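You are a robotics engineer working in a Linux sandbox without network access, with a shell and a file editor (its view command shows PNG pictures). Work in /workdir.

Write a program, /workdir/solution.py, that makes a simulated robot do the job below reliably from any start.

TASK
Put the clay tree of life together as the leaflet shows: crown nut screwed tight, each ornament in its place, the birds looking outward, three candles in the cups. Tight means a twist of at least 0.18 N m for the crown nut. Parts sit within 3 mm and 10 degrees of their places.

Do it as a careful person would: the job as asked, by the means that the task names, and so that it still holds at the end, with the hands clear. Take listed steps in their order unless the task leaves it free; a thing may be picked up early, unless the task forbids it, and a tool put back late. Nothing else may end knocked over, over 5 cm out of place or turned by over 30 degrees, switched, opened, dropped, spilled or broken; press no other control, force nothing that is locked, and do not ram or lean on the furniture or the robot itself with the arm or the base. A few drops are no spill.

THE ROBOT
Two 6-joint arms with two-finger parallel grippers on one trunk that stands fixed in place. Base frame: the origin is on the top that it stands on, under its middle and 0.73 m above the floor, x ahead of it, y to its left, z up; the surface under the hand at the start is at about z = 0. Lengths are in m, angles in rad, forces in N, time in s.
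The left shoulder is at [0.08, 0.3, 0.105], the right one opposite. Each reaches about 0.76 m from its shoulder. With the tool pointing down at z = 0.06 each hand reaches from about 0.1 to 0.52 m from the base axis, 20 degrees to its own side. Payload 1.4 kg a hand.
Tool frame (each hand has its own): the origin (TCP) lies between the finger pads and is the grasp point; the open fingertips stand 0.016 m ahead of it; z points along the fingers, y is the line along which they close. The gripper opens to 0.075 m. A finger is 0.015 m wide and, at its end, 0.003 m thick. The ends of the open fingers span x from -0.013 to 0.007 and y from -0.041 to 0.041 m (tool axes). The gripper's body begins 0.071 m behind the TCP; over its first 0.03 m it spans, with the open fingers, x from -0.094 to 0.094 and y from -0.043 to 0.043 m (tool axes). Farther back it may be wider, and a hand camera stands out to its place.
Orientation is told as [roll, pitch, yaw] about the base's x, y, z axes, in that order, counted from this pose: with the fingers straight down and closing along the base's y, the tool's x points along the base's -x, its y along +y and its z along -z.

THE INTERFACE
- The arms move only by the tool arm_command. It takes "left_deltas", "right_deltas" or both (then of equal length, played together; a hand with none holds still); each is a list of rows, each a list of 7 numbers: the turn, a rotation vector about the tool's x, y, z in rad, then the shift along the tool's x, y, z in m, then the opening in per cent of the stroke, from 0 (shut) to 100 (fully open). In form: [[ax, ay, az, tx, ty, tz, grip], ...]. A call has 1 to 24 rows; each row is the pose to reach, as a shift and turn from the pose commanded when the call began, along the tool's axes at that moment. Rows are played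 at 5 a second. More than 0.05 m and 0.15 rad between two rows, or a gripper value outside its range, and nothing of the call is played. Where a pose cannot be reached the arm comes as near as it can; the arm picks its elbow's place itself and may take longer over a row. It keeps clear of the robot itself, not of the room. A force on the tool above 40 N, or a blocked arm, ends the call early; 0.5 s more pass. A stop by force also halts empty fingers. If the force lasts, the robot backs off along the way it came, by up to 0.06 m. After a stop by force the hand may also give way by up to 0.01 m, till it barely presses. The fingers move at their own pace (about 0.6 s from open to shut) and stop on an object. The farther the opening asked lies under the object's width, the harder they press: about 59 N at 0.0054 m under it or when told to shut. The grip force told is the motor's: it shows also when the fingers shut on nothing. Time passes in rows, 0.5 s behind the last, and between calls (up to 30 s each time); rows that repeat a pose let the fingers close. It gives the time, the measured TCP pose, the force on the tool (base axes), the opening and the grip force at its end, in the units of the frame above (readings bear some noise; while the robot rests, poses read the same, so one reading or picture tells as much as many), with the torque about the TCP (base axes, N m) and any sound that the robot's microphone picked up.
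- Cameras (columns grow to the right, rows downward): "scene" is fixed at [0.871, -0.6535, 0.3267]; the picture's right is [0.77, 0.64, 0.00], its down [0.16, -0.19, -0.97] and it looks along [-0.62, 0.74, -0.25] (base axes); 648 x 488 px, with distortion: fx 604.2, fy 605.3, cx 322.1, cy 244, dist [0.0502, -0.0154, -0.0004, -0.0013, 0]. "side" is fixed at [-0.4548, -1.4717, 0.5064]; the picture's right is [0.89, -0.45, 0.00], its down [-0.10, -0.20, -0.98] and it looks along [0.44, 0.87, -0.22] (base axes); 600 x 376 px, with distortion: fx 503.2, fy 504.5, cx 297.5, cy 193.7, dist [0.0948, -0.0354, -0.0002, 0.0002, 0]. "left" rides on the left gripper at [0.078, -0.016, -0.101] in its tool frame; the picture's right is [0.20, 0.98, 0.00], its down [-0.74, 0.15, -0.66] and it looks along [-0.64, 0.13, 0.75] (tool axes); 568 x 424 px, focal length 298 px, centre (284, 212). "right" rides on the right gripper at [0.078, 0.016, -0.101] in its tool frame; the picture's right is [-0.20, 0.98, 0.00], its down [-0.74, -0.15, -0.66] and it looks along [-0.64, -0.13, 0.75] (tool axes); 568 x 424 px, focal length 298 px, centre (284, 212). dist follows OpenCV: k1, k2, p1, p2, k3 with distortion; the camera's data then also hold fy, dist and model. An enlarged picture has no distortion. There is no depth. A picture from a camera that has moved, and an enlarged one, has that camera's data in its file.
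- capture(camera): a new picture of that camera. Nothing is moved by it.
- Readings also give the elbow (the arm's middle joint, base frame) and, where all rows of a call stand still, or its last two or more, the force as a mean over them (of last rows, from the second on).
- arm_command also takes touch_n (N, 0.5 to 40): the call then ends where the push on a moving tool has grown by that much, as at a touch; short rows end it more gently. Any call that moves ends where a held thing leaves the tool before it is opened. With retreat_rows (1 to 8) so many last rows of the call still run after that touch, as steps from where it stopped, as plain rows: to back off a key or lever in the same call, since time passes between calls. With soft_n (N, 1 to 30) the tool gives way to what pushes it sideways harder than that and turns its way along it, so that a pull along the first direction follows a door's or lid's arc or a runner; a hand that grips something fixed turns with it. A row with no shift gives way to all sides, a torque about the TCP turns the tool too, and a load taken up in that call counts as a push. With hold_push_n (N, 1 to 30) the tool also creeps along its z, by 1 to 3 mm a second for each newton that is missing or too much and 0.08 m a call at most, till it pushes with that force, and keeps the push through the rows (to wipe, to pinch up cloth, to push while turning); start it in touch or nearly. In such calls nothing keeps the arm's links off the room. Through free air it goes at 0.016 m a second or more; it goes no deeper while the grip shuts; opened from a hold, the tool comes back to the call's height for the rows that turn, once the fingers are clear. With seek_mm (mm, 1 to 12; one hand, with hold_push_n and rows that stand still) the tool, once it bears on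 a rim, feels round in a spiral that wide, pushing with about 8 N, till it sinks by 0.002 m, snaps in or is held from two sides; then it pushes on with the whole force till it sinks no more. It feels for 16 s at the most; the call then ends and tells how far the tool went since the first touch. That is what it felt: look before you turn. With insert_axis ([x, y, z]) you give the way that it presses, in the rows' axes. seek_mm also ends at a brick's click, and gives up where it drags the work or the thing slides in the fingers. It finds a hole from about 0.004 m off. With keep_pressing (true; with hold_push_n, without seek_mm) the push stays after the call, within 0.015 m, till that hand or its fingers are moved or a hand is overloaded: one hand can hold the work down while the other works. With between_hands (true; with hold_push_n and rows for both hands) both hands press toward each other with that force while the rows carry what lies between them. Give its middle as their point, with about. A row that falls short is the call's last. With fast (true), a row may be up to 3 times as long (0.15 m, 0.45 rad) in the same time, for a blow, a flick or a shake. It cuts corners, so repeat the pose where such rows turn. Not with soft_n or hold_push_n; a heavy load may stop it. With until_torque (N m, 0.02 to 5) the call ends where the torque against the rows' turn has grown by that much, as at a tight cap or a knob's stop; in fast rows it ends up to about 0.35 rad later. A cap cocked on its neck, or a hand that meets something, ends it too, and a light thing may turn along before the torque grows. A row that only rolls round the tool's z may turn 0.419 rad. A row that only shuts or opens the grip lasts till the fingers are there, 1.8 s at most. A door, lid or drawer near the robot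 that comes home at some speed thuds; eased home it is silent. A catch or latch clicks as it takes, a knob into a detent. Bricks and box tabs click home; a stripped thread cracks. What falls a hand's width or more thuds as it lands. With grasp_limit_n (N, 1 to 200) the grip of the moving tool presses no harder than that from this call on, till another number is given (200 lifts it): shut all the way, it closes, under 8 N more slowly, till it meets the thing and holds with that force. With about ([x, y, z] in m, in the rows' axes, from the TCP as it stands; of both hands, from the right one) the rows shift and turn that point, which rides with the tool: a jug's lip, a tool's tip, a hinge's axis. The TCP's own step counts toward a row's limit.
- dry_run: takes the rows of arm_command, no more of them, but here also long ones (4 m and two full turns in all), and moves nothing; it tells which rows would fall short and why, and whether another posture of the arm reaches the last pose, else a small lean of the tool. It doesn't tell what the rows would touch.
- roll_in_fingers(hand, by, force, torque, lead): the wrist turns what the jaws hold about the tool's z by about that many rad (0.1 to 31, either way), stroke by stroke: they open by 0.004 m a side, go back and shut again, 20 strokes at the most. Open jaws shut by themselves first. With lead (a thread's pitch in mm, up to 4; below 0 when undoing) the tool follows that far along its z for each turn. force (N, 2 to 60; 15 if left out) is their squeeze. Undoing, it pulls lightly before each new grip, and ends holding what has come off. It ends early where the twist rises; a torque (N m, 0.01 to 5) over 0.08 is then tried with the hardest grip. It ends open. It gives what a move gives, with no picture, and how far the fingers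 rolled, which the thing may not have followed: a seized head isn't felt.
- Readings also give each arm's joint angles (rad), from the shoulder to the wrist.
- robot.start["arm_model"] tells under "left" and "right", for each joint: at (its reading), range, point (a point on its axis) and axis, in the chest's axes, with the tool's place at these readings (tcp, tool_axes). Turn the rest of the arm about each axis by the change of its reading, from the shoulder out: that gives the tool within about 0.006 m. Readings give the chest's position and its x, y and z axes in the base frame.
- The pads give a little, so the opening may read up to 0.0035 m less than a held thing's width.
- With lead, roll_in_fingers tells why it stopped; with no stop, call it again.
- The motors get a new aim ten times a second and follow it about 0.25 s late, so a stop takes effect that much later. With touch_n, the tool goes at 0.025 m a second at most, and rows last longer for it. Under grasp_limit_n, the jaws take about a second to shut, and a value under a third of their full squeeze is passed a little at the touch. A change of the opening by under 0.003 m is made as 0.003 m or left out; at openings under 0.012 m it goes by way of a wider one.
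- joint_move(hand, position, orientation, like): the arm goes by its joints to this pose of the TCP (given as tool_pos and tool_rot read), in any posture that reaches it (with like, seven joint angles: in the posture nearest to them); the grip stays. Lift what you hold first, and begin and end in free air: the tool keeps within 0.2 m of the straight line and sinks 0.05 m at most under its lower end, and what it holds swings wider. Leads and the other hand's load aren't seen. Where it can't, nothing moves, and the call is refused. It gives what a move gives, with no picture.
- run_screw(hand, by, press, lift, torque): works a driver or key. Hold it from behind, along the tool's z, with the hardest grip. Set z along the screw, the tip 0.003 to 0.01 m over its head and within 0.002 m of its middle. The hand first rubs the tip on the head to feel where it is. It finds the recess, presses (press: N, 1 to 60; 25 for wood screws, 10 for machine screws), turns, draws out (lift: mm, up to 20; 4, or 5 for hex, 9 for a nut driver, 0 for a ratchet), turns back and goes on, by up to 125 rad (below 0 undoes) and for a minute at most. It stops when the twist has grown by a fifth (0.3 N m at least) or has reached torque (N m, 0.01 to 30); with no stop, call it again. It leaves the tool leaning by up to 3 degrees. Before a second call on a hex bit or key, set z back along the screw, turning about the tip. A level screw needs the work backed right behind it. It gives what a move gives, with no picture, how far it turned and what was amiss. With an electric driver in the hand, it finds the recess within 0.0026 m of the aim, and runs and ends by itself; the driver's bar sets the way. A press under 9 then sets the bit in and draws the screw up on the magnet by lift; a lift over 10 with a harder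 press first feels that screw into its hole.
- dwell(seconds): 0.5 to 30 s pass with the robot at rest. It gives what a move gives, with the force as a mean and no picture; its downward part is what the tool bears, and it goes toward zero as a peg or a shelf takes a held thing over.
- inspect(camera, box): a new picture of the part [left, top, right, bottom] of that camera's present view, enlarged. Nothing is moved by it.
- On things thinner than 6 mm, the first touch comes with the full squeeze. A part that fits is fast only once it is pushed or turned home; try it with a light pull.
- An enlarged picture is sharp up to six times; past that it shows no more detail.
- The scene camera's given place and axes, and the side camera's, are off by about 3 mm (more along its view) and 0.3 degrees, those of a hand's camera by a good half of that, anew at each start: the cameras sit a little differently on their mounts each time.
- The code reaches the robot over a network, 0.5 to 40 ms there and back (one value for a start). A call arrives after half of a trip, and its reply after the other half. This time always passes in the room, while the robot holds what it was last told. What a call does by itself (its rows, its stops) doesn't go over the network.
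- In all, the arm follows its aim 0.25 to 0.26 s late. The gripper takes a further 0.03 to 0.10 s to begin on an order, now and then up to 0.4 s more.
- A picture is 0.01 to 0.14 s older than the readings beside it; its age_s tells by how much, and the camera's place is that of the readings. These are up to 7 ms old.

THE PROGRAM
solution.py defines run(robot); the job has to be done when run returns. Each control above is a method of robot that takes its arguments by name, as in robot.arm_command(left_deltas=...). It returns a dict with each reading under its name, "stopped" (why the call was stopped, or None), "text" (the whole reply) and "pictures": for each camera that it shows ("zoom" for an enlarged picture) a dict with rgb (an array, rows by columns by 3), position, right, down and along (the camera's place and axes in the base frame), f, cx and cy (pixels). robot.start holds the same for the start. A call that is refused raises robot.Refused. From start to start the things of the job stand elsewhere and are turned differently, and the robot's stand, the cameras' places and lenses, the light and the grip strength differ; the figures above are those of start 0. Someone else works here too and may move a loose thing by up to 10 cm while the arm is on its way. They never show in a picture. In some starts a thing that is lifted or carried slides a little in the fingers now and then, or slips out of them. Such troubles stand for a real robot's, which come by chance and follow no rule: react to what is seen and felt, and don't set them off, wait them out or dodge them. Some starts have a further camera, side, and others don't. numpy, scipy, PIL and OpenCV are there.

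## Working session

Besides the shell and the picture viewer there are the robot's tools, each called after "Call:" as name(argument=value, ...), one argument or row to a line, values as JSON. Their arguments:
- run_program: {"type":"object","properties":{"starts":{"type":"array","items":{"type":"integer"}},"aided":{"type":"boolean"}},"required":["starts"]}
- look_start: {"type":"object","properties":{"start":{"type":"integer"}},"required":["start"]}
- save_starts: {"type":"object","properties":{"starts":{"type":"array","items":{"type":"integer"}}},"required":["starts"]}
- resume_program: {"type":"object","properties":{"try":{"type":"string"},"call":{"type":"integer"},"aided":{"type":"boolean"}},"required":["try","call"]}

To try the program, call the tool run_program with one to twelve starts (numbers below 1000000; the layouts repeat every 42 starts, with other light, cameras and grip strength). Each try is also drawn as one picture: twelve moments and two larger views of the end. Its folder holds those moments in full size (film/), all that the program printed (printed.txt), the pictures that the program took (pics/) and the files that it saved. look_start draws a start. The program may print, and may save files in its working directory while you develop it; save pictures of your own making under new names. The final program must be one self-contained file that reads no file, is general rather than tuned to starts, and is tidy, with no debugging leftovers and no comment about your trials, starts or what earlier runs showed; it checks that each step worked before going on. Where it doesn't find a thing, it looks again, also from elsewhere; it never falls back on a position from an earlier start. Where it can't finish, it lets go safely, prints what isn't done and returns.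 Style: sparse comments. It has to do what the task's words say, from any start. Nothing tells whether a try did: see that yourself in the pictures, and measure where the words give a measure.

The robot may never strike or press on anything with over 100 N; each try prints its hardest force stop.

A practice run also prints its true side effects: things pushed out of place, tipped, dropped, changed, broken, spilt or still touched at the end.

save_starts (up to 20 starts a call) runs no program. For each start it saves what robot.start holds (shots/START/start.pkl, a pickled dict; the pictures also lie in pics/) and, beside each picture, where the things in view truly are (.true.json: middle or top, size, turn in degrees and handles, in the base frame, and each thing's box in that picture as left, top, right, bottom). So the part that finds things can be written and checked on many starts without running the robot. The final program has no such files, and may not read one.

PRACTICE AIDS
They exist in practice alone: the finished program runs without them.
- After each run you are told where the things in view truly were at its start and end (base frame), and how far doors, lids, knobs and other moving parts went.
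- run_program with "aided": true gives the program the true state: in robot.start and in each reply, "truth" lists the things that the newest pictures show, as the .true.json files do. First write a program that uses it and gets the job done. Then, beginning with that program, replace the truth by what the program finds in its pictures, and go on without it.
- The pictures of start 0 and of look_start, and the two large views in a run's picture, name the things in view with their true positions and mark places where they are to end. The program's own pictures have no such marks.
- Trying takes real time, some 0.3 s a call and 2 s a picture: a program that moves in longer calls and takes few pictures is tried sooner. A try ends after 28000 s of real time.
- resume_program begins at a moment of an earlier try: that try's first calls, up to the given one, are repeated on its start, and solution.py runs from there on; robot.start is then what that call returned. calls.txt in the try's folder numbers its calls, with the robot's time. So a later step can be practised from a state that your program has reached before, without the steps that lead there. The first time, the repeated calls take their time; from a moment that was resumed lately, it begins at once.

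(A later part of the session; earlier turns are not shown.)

View /workdir/tmp/m1.png

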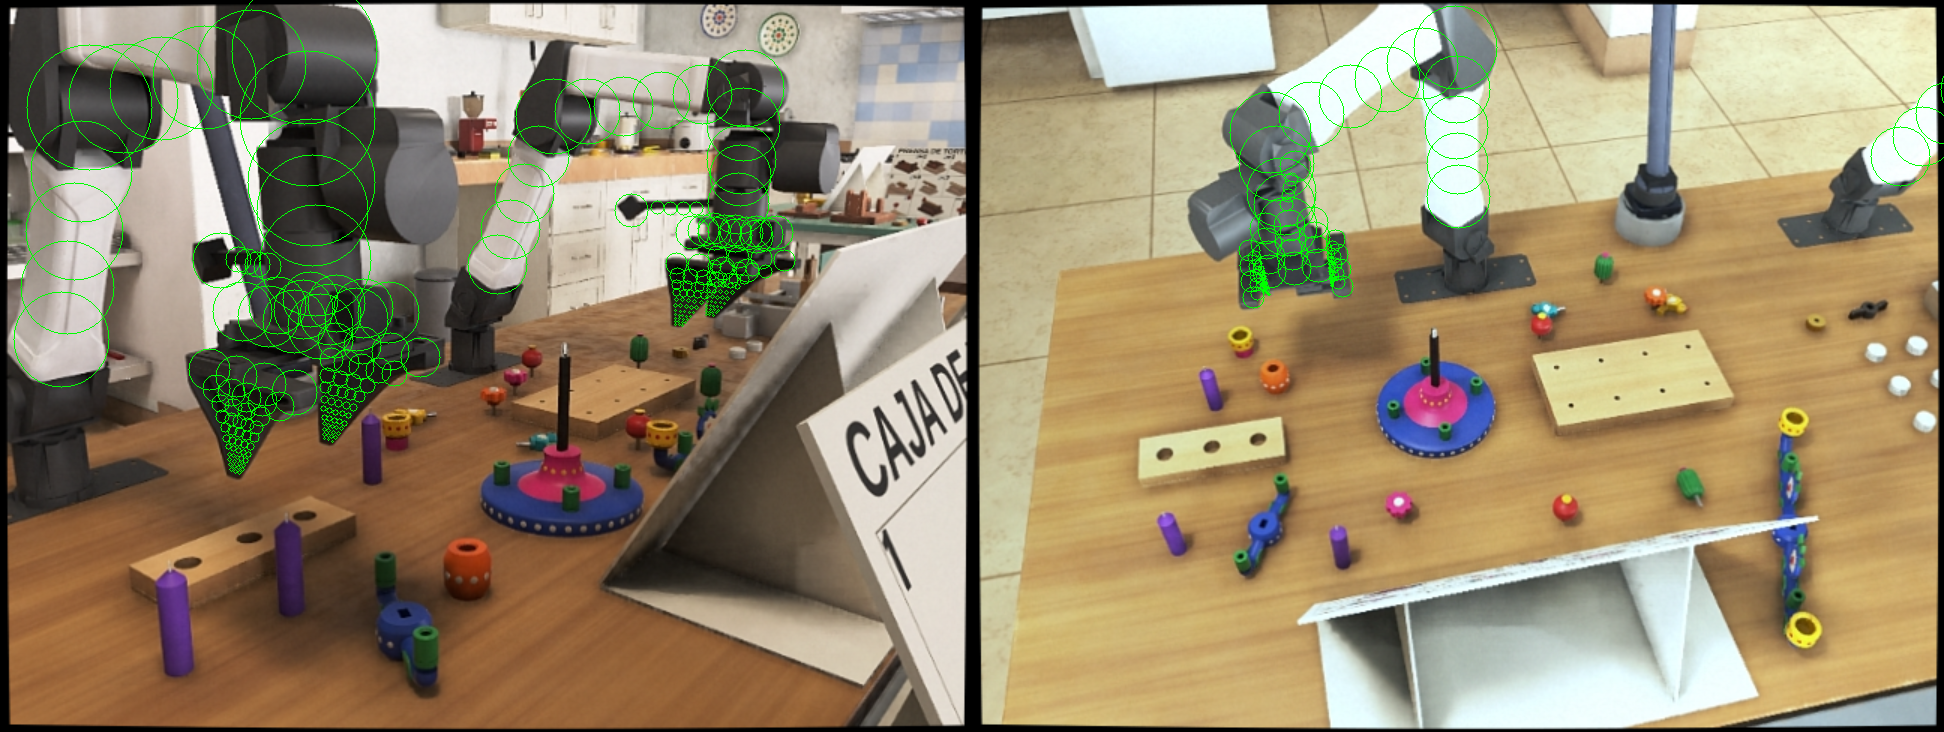

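```bash
cd /workdir && ls && wc -l src/* tools/* && cat src/a_geom.py
```

```text
pics
runs
shots
solution.py
src
start0
tmp
tools
  170 src/a_geom.py
  162 src/b_shapes.py
  212 src/c_vision.py
  157 src/d_world.py
   63 tools/dev.py
   25 tools/grid.py
   28 tools/kin.py
   14 tools/lay.py
   16 tools/mont.py
  847 total
import itertools

import cv2
import numpy as np
from scipy.ndimage import distance_transform_edt
from scipy.spatial import ConvexHull
from scipy.spatial.transform import Rotation

MM = 1e-3
DEG = np.pi / 180
EX, EY, EZ = np.eye(3)
DOWN = np.diag([-1.0, 1.0, -1.0])
HANDS = ("left", "right")


# ---------------------------------------------------------------- geometry

def unit(v):
    v = np.asarray(v, float)
    return v / np.maximum(np.linalg.norm(v, axis=-1, keepdims=True), 1e-12)


def norm(v):
    return float(np.linalg.norm(v))


def wrap(a):
    return (a + np.pi) % (2 * np.pi) - np.pi


def turn(v):
    return cv2.Rodrigues(np.asarray(v, float))[0]


def turn_of(R):
    return Rotation.from_matrix(R).as_rotvec()


def spin(axis, a):
    """Rotation matrices about a coordinate axis; a may be an array."""
    a = np.asarray(a, float)
    R = np.zeros(a.shape + (3, 3))
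    i, j = (axis + 1) % 3, (axis + 2) % 3
    R[..., axis, axis] = 1
    R[..., i, i] = R[..., j, j] = np.cos(a)
    R[..., j, i] = np.sin(a)
    R[..., i, j] = -np.sin(a)
    return R


def pose(R=None, p=None):
    R = np.eye(3) if R is None else np.asarray(R)
    T = np.zeros(R.shape[:-2] + (4, 4))
    T[..., :3, :3] = R
    T[..., 3, 3] = 1
    if p is not None:
        T[..., :3, 3] = p
    return T


def inv(T):
    Rt = np.swapaxes(T[..., :3, :3], -1, -2)
    return pose(Rt, -(Rt @ T[..., :3, 3:])[..., 0])


def apply(T, X):
    return np.asarray(X) @ np.swapaxes(T[..., :3, :3], -1, -2) + (T[..., None, :3, 3] if T.ndim > 2 else T[:3, 3])


def shifted(T, d):
    T = T.copy()
    T[..., :3, 3] += d
    return T


def nudged(T, x, about=None):
    """T turned by x[:3] about a point (its own origin if none), then shifted by x[3:]."""
    c = T[:3, 3] if about is None else about
    R = turn(x[:3])
    return pose(R, c - R @ c + x[3:]) @ T


def gap(A, B):
    """The nudge that takes A to B."""
    return np.r_[turn_of(B[:3, :3] @ A[:3, :3].T), B[:3, 3] - A[:3, 3]]


def swing(a, b):
    """The least rotation that takes direction a to direction b."""
    axis = np.cross(a, b)
    if norm(axis) < 1e-9:
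        axis = np.cross(a, EX if abs(a[0]) < 0.9 else EY)
    return turn(unit(axis) * np.arccos(np.clip(unit(a) @ unit(b), -1, 1)))


def angle(a, b):
    return float(np.arccos(np.clip(unit(a) @ unit(b), -1, 1)))


def heading(T):
    return float(np.arctan2(T[1, 0], T[0, 0]))


# ---------------------------------------------------------------- arm kinematics
# Joints are counted alike for both arms: yaw, shoulder, elbow, wrist pitch, wrist side tilt, roll.

SIDE = {"left": 1.0, "right": -1.0}
BASE = {"left": np.array([0.06, 0.3, 0.0]), "right": np.array([0.06, -0.3, 0.0])}
SHOULDER = np.array([0.02, 0.0, 0.105])
UPPER_ARM, FOREARM, WRIST_DROP = 0.264, np.array([0.245, 0.0, 0.06]), 0.074
WRIST_TO_TCP = np.array([0.044, 0.0, 0.1663])
JOINT_LOW = np.array([-2.58, -1.536, 0.035, -1.536, -1.536, -2.059])
JOINT_HIGH = np.array([2.58, 2.059, 3.054, 1.536, 1.536, 2.059])


def joints_from_reading(hand, read):
    s = SIDE[hand]
    return np.array([-s * read[0], read[1], read[3], read[4], s * (read[5] - np.pi / 2), s * read[6]])


def joints_to_reading(hand, q):
    s = SIDE[hand]
    return [float(v) for v in (-s * q[0], q[1], 0.0, q[2], q[3], s * q[4] + np.pi / 2, s * q[5])]


def chain(hand, q):
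    """Tool pose, a point on each joint's axis, and the axes; q may hold many postures."""
    q = np.asarray(q, float)
    yaw = spin(2, q[..., 0])
    shoulder = BASE[hand] + yaw @ SHOULDER
    elbow = shoulder + yaw @ spin(1, q[..., 1]) @ (UPPER_ARM * EZ)
    knuckle = elbow + yaw @ spin(1, q[..., 1] + q[..., 2] - np.pi / 2) @ FOREARM
    pitch = yaw @ spin(1, q[..., 1] + q[..., 2] + q[..., 3] - np.pi)
    wrist = knuckle - WRIST_DROP * pitch[..., 2]
    side = pitch @ spin(0, q[..., 4])
    R = side @ spin(2, q[..., 5]) @ DOWN
    points = np.stack([BASE[hand] + 0 * wrist, shoulder, elbow, knuckle, wrist, wrist], -2)
    axes = np.stack([yaw[..., 2], yaw[..., 1], yaw[..., 1], yaw[..., 1], pitch[..., 0], side[..., 2]], -2)
    return pose(R, wrist + R @ WRIST_TO_TCP), points, axes


def forward(hand, q):
    return chain(hand, q)[0]


def jacobian(hand, q):
    T, points, axes = chain(hand, q)
    return np.vstack([axes.T, np.cross(axes, T[:3, 3] - points).T])


def inverse(hand, T):
    """Joints for tool poses, and how far (rad) they stay inside the joints' ranges; below 0 is out of reach."""
    R = T[..., :3, :3]
    w = T[..., :3, 3] - R @ WRIST_TO_TCP - BASE[hand]
    yaw = np.arctan2(w[..., 1], w[..., 0])
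    M = spin(2, -yaw) @ R @ DOWN
    side = np.arcsin(np.clip(-M[..., 1, 2], -1, 1))
    pitch = np.arctan2(M[..., 0, 2], M[..., 2, 2])
    roll = np.arctan2(M[..., 1, 0], M[..., 1, 1])
    r = np.hypot(w[..., 0], w[..., 1]) + WRIST_DROP * np.sin(pitch) - SHOULDER[0]
    z = w[..., 2] + WRIST_DROP * np.cos(pitch) - SHOULDER[2]
    fore = norm(FOREARM)
    c = (r * r + z * z - UPPER_ARM ** 2 - fore ** 2) / (2 * UPPER_ARM * fore)
    bend = np.arccos(np.clip(c, -1, 1))
    shoulder = np.arctan2(r, z) - np.arctan2(fore * np.sin(bend), UPPER_ARM + fore * np.cos(bend))
    elbow = bend + np.arctan2(FOREARM[2], FOREARM[0])
    q = np.stack([yaw, shoulder, elbow, wrap(pitch + np.pi - shoulder - elbow), side, roll], -1)
    room = np.minimum(q - JOINT_LOW, JOINT_HIGH - q).min(-1)
    room = np.minimum(room, np.where(c < 1, bend - 0.35, -c))
    return q, np.minimum(room, 5 * (np.hypot(w[..., 0], w[..., 1]) - 0.07))
```

```bash
cd /workdir && cat src/b_shapes.py
```

```text
# ---------------------------------------------------------------- shapes
# A shape is a list of convex pieces of one colour each. Sizes are in mm; z runs up from a part's lowest point.

BLUE, PINK, GREEN, RED, ORANGE, YELLOW, TEAL, PURPLE, WOOD, GREY, DARK, METAL = range(12)


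class Piece:
    def __init__(self, colour, points):
        hull = ConvexHull(np.asarray(points, float) * MM)
        self.colour = colour
        self.points = hull.points[hull.vertices]
        self.planes = np.unique(hull.equations.round(7), axis=0)


def lathe(colour, profile, x=0.0, y=0.0, sides=32):
    a = np.arange(sides) * 2 * np.pi / sides
    return Piece(colour, [(x + r * np.cos(t), y + r * np.sin(t), z) for r, z in profile for t in a])


def slab(colour, outline, y0, y1):
    return Piece(colour, [(x, y, z) for x, z in outline for y in (y0, y1)])


def block(colour, xs, ys, zs):
    return Piece(colour, list(itertools.product(xs, ys, zs)))


def rod(colour, a, b, r, end=None, sides=16):
    """A round bar between two points of the xz plane, of radius r, or from r to end."""
    a, b = np.array([a[0], 0, a[1]], float), np.array([b[0], 0, b[1]], float)
    t = np.arange(sides)[:, None] * 2 * np.pi / sides
    ring = np.cos(t) * EY + np.sin(t) * np.cross(EY, unit(b - a))
    return Piece(colour, np.vstack([a + r * ring, b + (r if end is None else end) * ring]))


def bevelled(colour, outline, half, bevel):
    outline = np.array(outline, float)
    inner = outline - bevel * unit(outline - outline.mean(0))
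    layers = ((outline, half - bevel), (0.7 * outline + 0.3 * inner, half - 0.3 * bevel), (inner, half))
    return Piece(colour, [(x, s * y, z) for ring, y in layers for x, z in ring for s in (-1, 1)])


def lobes(colour, count, profile, width):
    """Ribs round the z axis; the profile gives their crests."""
    top = max(r for r, _ in profile)
    t = np.radians([-80, -50, -25, 0, 25, 50, 80])
    lobe = [((top - width + width * np.cos(a)) * r / top, width * np.sin(a) * r / top, z) for r, z in profile for a in t]
    lobe = np.array(lobe + [(0, 0, profile[0][1]), (0, 0, profile[-1][1])])
    return [Piece(colour, lobe @ spin(2, 2 * np.pi * k / count).T) for k in range(count)]


def disc(x, z, r, sides=12):
    return [(x + r * np.cos(a), z + r * np.sin(a)) for a in np.arange(sides) * 2 * np.pi / sides]


def leaf(x, z, slope, length, width):
    along, across = np.array([np.cos(slope), np.sin(slope)]), np.array([-np.sin(slope), np.cos(slope)])
    rim = ((-1, 0), (-0.25, 0.95), (0.15, 0.95), (1, 0), (0.15, -0.95), (-0.25, -0.95))
    return [(x, z) + along * length * s + across * width * t for s, t in rim]


def pin():
    return lathe(METAL, [(1.7, 0), (2.4, 0.9), (2.4, 15)], sides=16)


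def socket(x, y, top):
    return lathe(GREEN, [(7.35, top - 19.5), (7.35, top)], x, y)


def foot():
    return [lathe(BLUE, [(73.1, 0), (74, 13), (72.7, 15.3), (40.1, 18.3)], sides=64),
            lathe(PINK, [(40.1, 18.3), (22.9, 25.4)], sides=48), lathe(PINK, [(22.9, 25.4), (16, 43.2)]),
            lathe(PINK, [(16, 43.2), (17.1, 51.4)]), block(DARK, (-4.5, 4.5), (-2.8, 2.8), (51.4, 139)),
            lathe(METAL, [(3, 139), (3, 149)], sides=16),
            *(socket(x, y, 36.9) for x in (-36, 36) for y in (-41, 41))]


def bough(path, leaves, extras):
    half = [rod(BLUE, a, b, 6.8) for a, b in zip(path, path[1:])] + extras
    half += [slab(GREEN, leaf(x, z, -26 * DEG, 10.8, 4.8), s * 5.5, s * 7.8) for x, z in leaves for s in (-1, 1)]
    hub = [lathe(BLUE, [(14.8, 0), (17.85, 5), (17.85, 21.1), (14.8, 26)]), block(METAL, (-5.4, 5.4), (-3.6, 3.6), (25, 26.05))]
    return hub + half + [Piece(p.colour, p.points * [-1, 1, 1] / MM) for p in half]


def long_bough():
    crest = [slab(GREEN, leaf(48 + 23.8 * np.sin(a), 31 + 23.8 * np.cos(a), np.pi / 2 - a, 7.9, 4.7), -1.8, 1.8)
             for a in np.radians([-35, 0, 35])]
    extras = [bevelled(BLUE, disc(48, 31, 18.1), 3.2, 2.5), slab(RED, disc(48, 31, 4.3), -4.2, 4.2), socket(90, 0, 33.8),
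              lathe(METAL, [(7.5, 32.5), (15, 36.8)], 135), lathe(YELLOW, [(15.05, 36.8), (15.05, 53.3), (14.1, 54)], 135), *crest]
    path = [(10, 14.8), (45.5, 7.6), (116, 7.6), (131, 15.3), (135, 22), (135, 32.5)]
    return bough(path, [(42.2, 8.7), (66.1, 8), (115, 8)], extras)


def short_bough():
    return bough([(10, 14), (36.5, 8.8), (49.6, 10.5), (52, 16), (52, 22)], [(34.2, 9.6)], [socket(52, 0, 41.5)])


def pomegranate():
    return [pin(), lathe(RED, [(4.8, 15.3), (12.25, 18.7), (14, 21.6), (14, 31.65), (11.9, 35.1), (4, 40)]),
            lathe(YELLOW, [(3.9, 40), (5.6, 44.05)], sides=12)]


def cactus():
    return [pin(), *lobes(GREEN, 12, [(8.4, 15.2), (12.5, 19.3), (12.5, 43.5), (10.55, 47.25), (4.1, 51)], 2.5),
            lathe(PINK, [(3.45, 51), (5.05, 54.2)], sides=10)]


def flower(colour):
    return [pin(), lathe(colour, [(7, 15.3), (7, 21)]),
            *lobes(colour, 8, [(13.1, 21), (15.3, 22.5), (15.3, 30.9), (14.2, 32)], 4.35),
            lathe(GREY, [(5.9, 32), (5.1, 34.1), (2.5, 35.4)], sides=16)]


def bird(colour):
    body = [(-8, 19.8), (7.3, 19), (11.8, 21.5), (14.25, 26.5), (15, 29.5), (11.6, 35.6), (4.2, 37.1), (-9.8, 34.9), (-11.9, 31.8)]
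    wing = [(-9.3, 31.1), (1.8, 33.1), (5.7, 30.7), (7.1, 28.6), (6.4, 25.9), (2.4, 23), (-0.9, 23.3)]
    return [pin(), lathe(colour, [(7, 15), (7, 20)]), bevelled(colour, body, 7, 3),
            bevelled(colour, [(-9.8, 26.4), (-7.2, 34.1), (-19.25, 45.9), (-24.55, 39)], 4.2, 1),
            lathe(colour, [(5.5, 34.7), (6.95, 36.6), (6.95, 43.15), (5.5, 45.4), (1.5, 47.4)], 10, sides=20),
            rod(ORANGE, (16, 41), (24.1, 41), 2.85, 0.3, sides=10), slab(GREY, wing, -7.2, 7.2)]


def candle():
    return [lathe(PURPLE, [(8.5, 0), (9, 0.5), (9, 61.8), (2.8, 68)])]


def bead():
    return [lathe(ORANGE, [(14, 0), (17.5, 8), (17.5, 28), (14, 36)])]


def nut():
    return [lathe(PINK, [(12, 0), (12, 12.5)]), lathe(METAL, [(11, 12.5), (15, 16.8)]),
            lathe(YELLOW, [(15.05, 16.8), (15.05, 33.3), (14.1, 34)])]


def finger(side):
    """In the tool's frame, with the inner face at y = 0."""
    cuts = [(16, -5.5, 6, 2.2), (-16, -30, 8, 6.5), (-32, -44, 9.5, 12), (-50, -88, 12, 22), (-62, -94, 14, 28)]
    return [Piece(DARK, [(x, side * y, z) for z, x0, x1, thick in pair for x in (x0, x1) for y in (0, thick)])
            for pair in zip(cuts, cuts[1:])]


def leaflet():
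    return [slab(GREY, [(0, 2), (3, 2), (151.5, 259), (148.5, 259)], -210.5, 210.5)]


def leaflet_stand():
    return [slab(GREY, [(0, 0), (190, 0), (152, 260), (148, 260)], -211, 211)]


def rack(x, y):
    return [block(WOOD, (-x, x), (-y, y), (0, 20))]


def arm_mount():
    return [block(DARK, (-37, 37), (-100, 100), (0, 8)), lathe(DARK, [(45, 0), (45, 70), (55, 80), (55, 145)], sides=12)]


def pole():
    return [lathe(DARK, [(55, 0), (55, 60)], sides=12), lathe(DARK, [(32, 60), (32, 600)], sides=12)]
```

```bash
cd /workdir && cat src/c_vision.py
```

```text
# ---------------------------------------------------------------- pictures

# Typical (red - green, green - blue) of each colour, as shares of the brightest channel.
TINTS = {BLUE: [(-0.1, -0.5), (-0.06, -0.28), (0.1, -0.25)], PINK: [(0.72, -0.28), (0.42, -0.2), (0.75, -0.13)],
         GREEN: [(-0.5, 0.52), (-0.28, 0.3), (-0.22, 0.52)], RED: [(0.73, 0.04), (0.48, 0.03), (0.73, 0.09)],
         ORANGE: [(0.62, 0.25), (0.5, 0.24)], YELLOW: [(0.05, 0.65), (0.02, 0.5), (0.2, 0.52), (0.35, 0.48), (0.48, 0.42)],
         TEAL: [(-0.58, -0.03), (-0.33, 0.0)], PURPLE: [(0.37, -0.54), (0.36, -0.38)],
         WOOD: [(0.32, 0.25), (0.22, 0.29), (0.1, 0.28), (0.25, 0.17)], GREY: [(0, 0), (0.1, 0.1), (-0.12, 0.08), (0.17, 0.03)]}


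def tint_table():
    """For each hue and saturation, how far it belongs to each colour."""
    grid = np.stack(np.meshgrid(*[np.linspace(-1, 1, 129)] * 2, indexing="ij"), -1)
    far = np.stack([((grid[..., None, :] - np.array(TINTS[c])) ** 2).sum(-1).min(-1) for c in sorted(TINTS)], -1)
    like = np.exp(-(far - far.min(-1, keepdims=True)) / 0.008)
    return (like / like.sum(-1, keepdims=True)).astype(np.float32)


TINT_TABLE = tint_table()


def membership(rgb, colour):
    """How far pixels (floats) are of this colour, from 0 to 1."""
    top = rgb.max(-1)
    scale = 64 / (top + 3)
    a = ((rgb[..., 0] - rgb[..., 1]) * scale + 64.5).astype(int)
    b = ((rgb[..., 1] - rgb[..., 2]) * scale + 64.5).astype(int)
    share = TINT_TABLE[a, b, np.minimum(colour, GREY)]
    return np.where(colour == DARK, np.clip((95 - top) / 30, 0, 1) * TINT_TABLE[a, b, WOOD:].sum(-1), share)


class View:
    def __init__(self, picture, camera=None):
        self.rgb = np.asarray(picture["rgb"], np.float32)
        axes = np.array([picture[k] for k in ("right", "down", "along")]).T
        self.pose = pose(Rotation.from_matrix(axes).as_matrix(), picture["position"]) if camera is None else camera
        self.f = float(picture["f"])
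        self.centre = np.array([picture["cx"], picture["cy"]], float)
        self.size = np.array(self.rgb.shape[1::-1])

    def pixels(self, X):
        """Where points of the camera's frame show."""
        return self.centre + self.f * X[..., :2] / np.maximum(X[..., 2:], 1e-3)

    def project(self, X):
        return self.pixels(apply(inv(self.pose), X))

    def rays(self, uv):
        return np.concatenate([(uv - self.centre) / self.f, np.ones(uv.shape[:-1] + (1,))], -1)

    def holds(self, uv, border=2):
        return ((uv > border) & (uv < self.size - border)).all(-1)

    def sample(self, uv):
        at = (uv - 0.5).astype(np.float32)
        return cv2.remap(self.rgb, at[..., 0], at[..., 1], cv2.INTER_LINEAR, borderMode=cv2.BORDER_REPLICATE)


class Outline:
    """One piece as a camera sees it."""

    def __init__(self, view, piece, T):
        X = apply(T, piece.points)
        self.colour = piece.colour
        self.whole = X[:, 2].min() > 0.01
        uv = view.pixels(X)
        self.low, self.high = uv.min(0), uv.max(0)
        self.shown = X[:, 2].max() > 0.01 and (self.high > 0).all() and (self.low < view.size).all()
        if self.shown:
            order = cv2.convexHull(uv.astype(np.float32), returnPoints=False)[:, 0]
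            self.corners, self.polygon = X[order], uv[order]
            normals = piece.planes[:, :3] @ T[:3, :3].T
            offset = piece.planes[:, 3] - normals @ T[:3, 3]
            nearness = -normals / np.where(offset == 0, 1e-9, offset)[:, None]
            self.front, self.back = nearness[offset > 0].T, nearness[offset <= 0].T
            self.shown = self.front.size > 0

    def samples(self, step):
        edges = np.roll(self.polygon, -1, 0) - self.polygon
        length = np.linalg.norm(edges, axis=1)
        ends = np.cumsum(length)
        at = np.arange(step / 2, ends[-1], step)
        k = np.searchsorted(ends, at)
        part = 1 - (ends[k] - at) / length[k]
        X = self.corners[k] + part[:, None] * (self.corners[(k + 1) % len(ends)] - self.corners[k])
        return X, edges[k, ::-1] * [1, -1] / length[k, None]


def outlines(view, shape, T):
    T = inv(view.pose) @ T
    return [o for o in (Outline(view, piece, T) for piece in shape) if o.shown]


def first_hit(view, shown, uv):
    """Which of the outlines each pixel shows, or -1."""
    rays = view.rays(uv)
    nearest, who = np.zeros(len(uv)), np.full(len(uv), -1)
    for k, o in enumerate(shown):
        i = np.flatnonzero(((uv >= o.low) & (uv <= o.high)).all(1))
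        if len(i):
            w = (rays[i] @ o.front).min(1)
            hit = (w > nearest[i]) & (w > (rays[i] @ o.back).max(1))
            nearest[i[hit]], who[i[hit]] = w[hit], k
    return who


def contour(view, shape, T, others, step):
    """Points of the shape's visible colour borders: place in the camera's frame, outward normal, both colours."""
    own = outlines(view, shape, T)
    parts = [(*o.samples(step), k) for k, o in enumerate(own) if o.whole]
    if not parts:
        return np.zeros((0, 3)), np.zeros((0, 2)), np.zeros(0, int), np.zeros(0, int)
    X, n = np.vstack([p[0] for p in parts]), np.vstack([p[1] for p in parts])
    owner = np.concatenate([np.full(len(p[0]), p[2]) for p in parts])
    keep = view.holds(view.pixels(X), 4)
    X, n, owner = X[keep], n[keep], owner[keep]
    uv = view.pixels(X)
    shown = own + others
    colours = np.array([o.colour for o in shown] + [-1])
    inner, outer, beyond = first_hit(view, shown, np.vstack([uv - 0.3 * n, uv + 0.7 * n, uv + 3 * n])).reshape(3, -1)
    keep = (inner == owner) & (colours[outer] != colours[owner]) & (colours[beyond] == colours[outer])
    return X[keep], n[keep], colours[owner[keep]], colours[outer[keep]]


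def find_borders(view, uv, n, inside, outside, reach):
    """How far along each normal the border truly lies, and how clear it is (0 to 1)."""
    stride = max(1.0, reach / 14)
    half = int(np.ceil(reach / stride)) + 4
    t = np.arange(-half, half + 1) * stride
    rgb = view.sample(uv[:, None] + t[:, None] * n[:, None])
    own = membership(rgb, inside[:, None])
    known = (outside >= 0) & (outside < WOOD) & (inside >= GREY)
    own[known] = 1 - membership(rgb[known], outside[known, None])
    sums = np.cumsum(own, 1)
    drop = (2 * sums[:, 3:-3] - sums[:, :-6] - sums[:, 6:]) / 3
    mids = t[3:-3] + stride / 2
    change = np.linalg.norm(rgb[:, 5:-1] + rgb[:, 4:-2] - rgb[:, 3:-3] - rgb[:, 2:-4], axis=2) / 2
    metal = inside == METAL
    drop[metal] = np.minimum(change[metal] / 60, 0.7) * (reach <= 6)
    k = np.argmax(drop * (1 - 0.4 * (mids / t[-1]) ** 2), 1)
    rows = np.arange(len(uv))
    at, clear = mids[k], drop[rows, k]
    if stride == 1:
        fine = np.arange(-3.5, 3.6, 0.5)
        rgb = view.sample(uv[:, None] + (at[:, None] + fine)[..., None] * n[:, None])
        slope = ((rgb[:, 2:] - rgb[:, :-2]) ** 2).sum(2) ** 0.5
        j = 1 + np.argmax((slope * np.exp(-(fine[1:-1] / 3) ** 2))[:, 1:-1], 1)
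        a, b, c = slope[rows, j - 1], slope[rows, j], slope[rows, j + 1]
        at = at + fine[j + 1] + 0.5 * np.clip((c - a) / np.maximum(4 * b - 2 * a - 2 * c, 1e-6), -1, 1)
    return at, np.clip(clear, 0, 1)


def information(turns, shifts, R=np.eye(3)):
    """Weights of a belief with these spreads (rad, m) along the axes R."""
    W = np.zeros((6, 6))
    W[:3, :3] = R @ np.diag(1 / np.square(np.broadcast_to(turns, 3))) @ R.T
    W[3:, 3:] = R @ np.diag(1 / np.square(np.broadcast_to(shifts, 3))) @ R.T
    return W


class Fit:
    """A shape's pose, refined until its borders lie on those of the pictures."""

    def __init__(self, views, shape, T, belief, others=(), reaches=(4, 2, 1, 0.6), centre=None, start=None):
        self.pose = T if start is None else start
        centre = np.mean([p.points.mean(0) for p in shape], 0) if centre is None else centre
        girth = np.ptp(np.vstack([p.points for p in shape]), axis=0).max()
        hidden = [[o for s, P in others for o in outlines(view, s, P)] for view in views]
        self.weights, self.score, self.count = belief, 0.0, 0
        for reach in reaches:
            self.matches = [m for view, h in zip(views, hidden) for m in self.match(view, shape, h, reach, girth)]
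            if not self.matches:
                return
            for _ in range(4):
                c = apply(self.pose, centre)
                J, r, clear, noise, wide = (np.concatenate(v) for v in zip(*[self.errors(c, *m) for m in self.matches]))
                w = clear ** 2 * (clear > 0.25) / (1 + (r / wide) ** 2) ** 2 / noise ** 2
                off = np.r_[gap(T, self.pose)[:3], c - apply(T, centre)]
                self.weights = J.T @ (J * w[:, None]) + belief
                self.pose = nudged(self.pose, -np.linalg.solve(self.weights, J.T @ (w * r) + belief @ off), c)
        self.count = len(r)
        self.score = float(np.mean((clear > 0.3) * np.exp(-(r / wide) ** 2)))

    def match(self, view, shape, hidden, reach, girth):
        scale = view.f / max(norm(self.pose[:3, 3] - view.pose[:3, 3]), 0.08)
        X, n, inside, outside = contour(view, shape, self.pose, hidden, np.clip(scale * girth / 50, 2, 6))
        if len(X) < 8:
            return []
        reach = max(reach * MM * scale, 2.5)
        uv = view.pixels(X)
        at, clear = find_borders(view, uv, n, inside, outside, reach)
        local = apply(inv(self.pose) @ view.pose, X)
        return [(view, local, n, (uv * n).sum(1) + at, clear, reach)]

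    def errors(self, c, view, local, n, goal, clear, reach):
        P = apply(self.pose, local)
        X = apply(inv(view.pose), P)
        g = np.c_[n, -(n * X[:, :2]).sum(1) / X[:, 2]] * (view.f / X[:, 2:]) @ view.pose[:3, :3].T
        r = (view.pixels(X) * n).sum(1) - goal
        one = np.ones(len(r))
        return np.c_[np.cross(P - c, g), g], r, clear, one * max(1.5, reach / 3), one * max(1.5, reach / 2)


def painted(view, shown, shrink):
    """The colour that each pixel of a shrunk picture should have, or -1."""
    canvas = np.full(view.size[::-1] // shrink, -1, np.int16)
    for o in sorted(shown, key=lambda o: -np.linalg.norm(o.corners.mean(0)) - (o.high - o.low).min() * 0.3 * o.corners[0, 2] / view.f):
        if o.whole:
            cv2.fillConvexPoly(canvas, np.round((o.polygon / shrink - 0.5) * 8).astype(np.int32), int(o.colour), shift=3)
    return canvas
```

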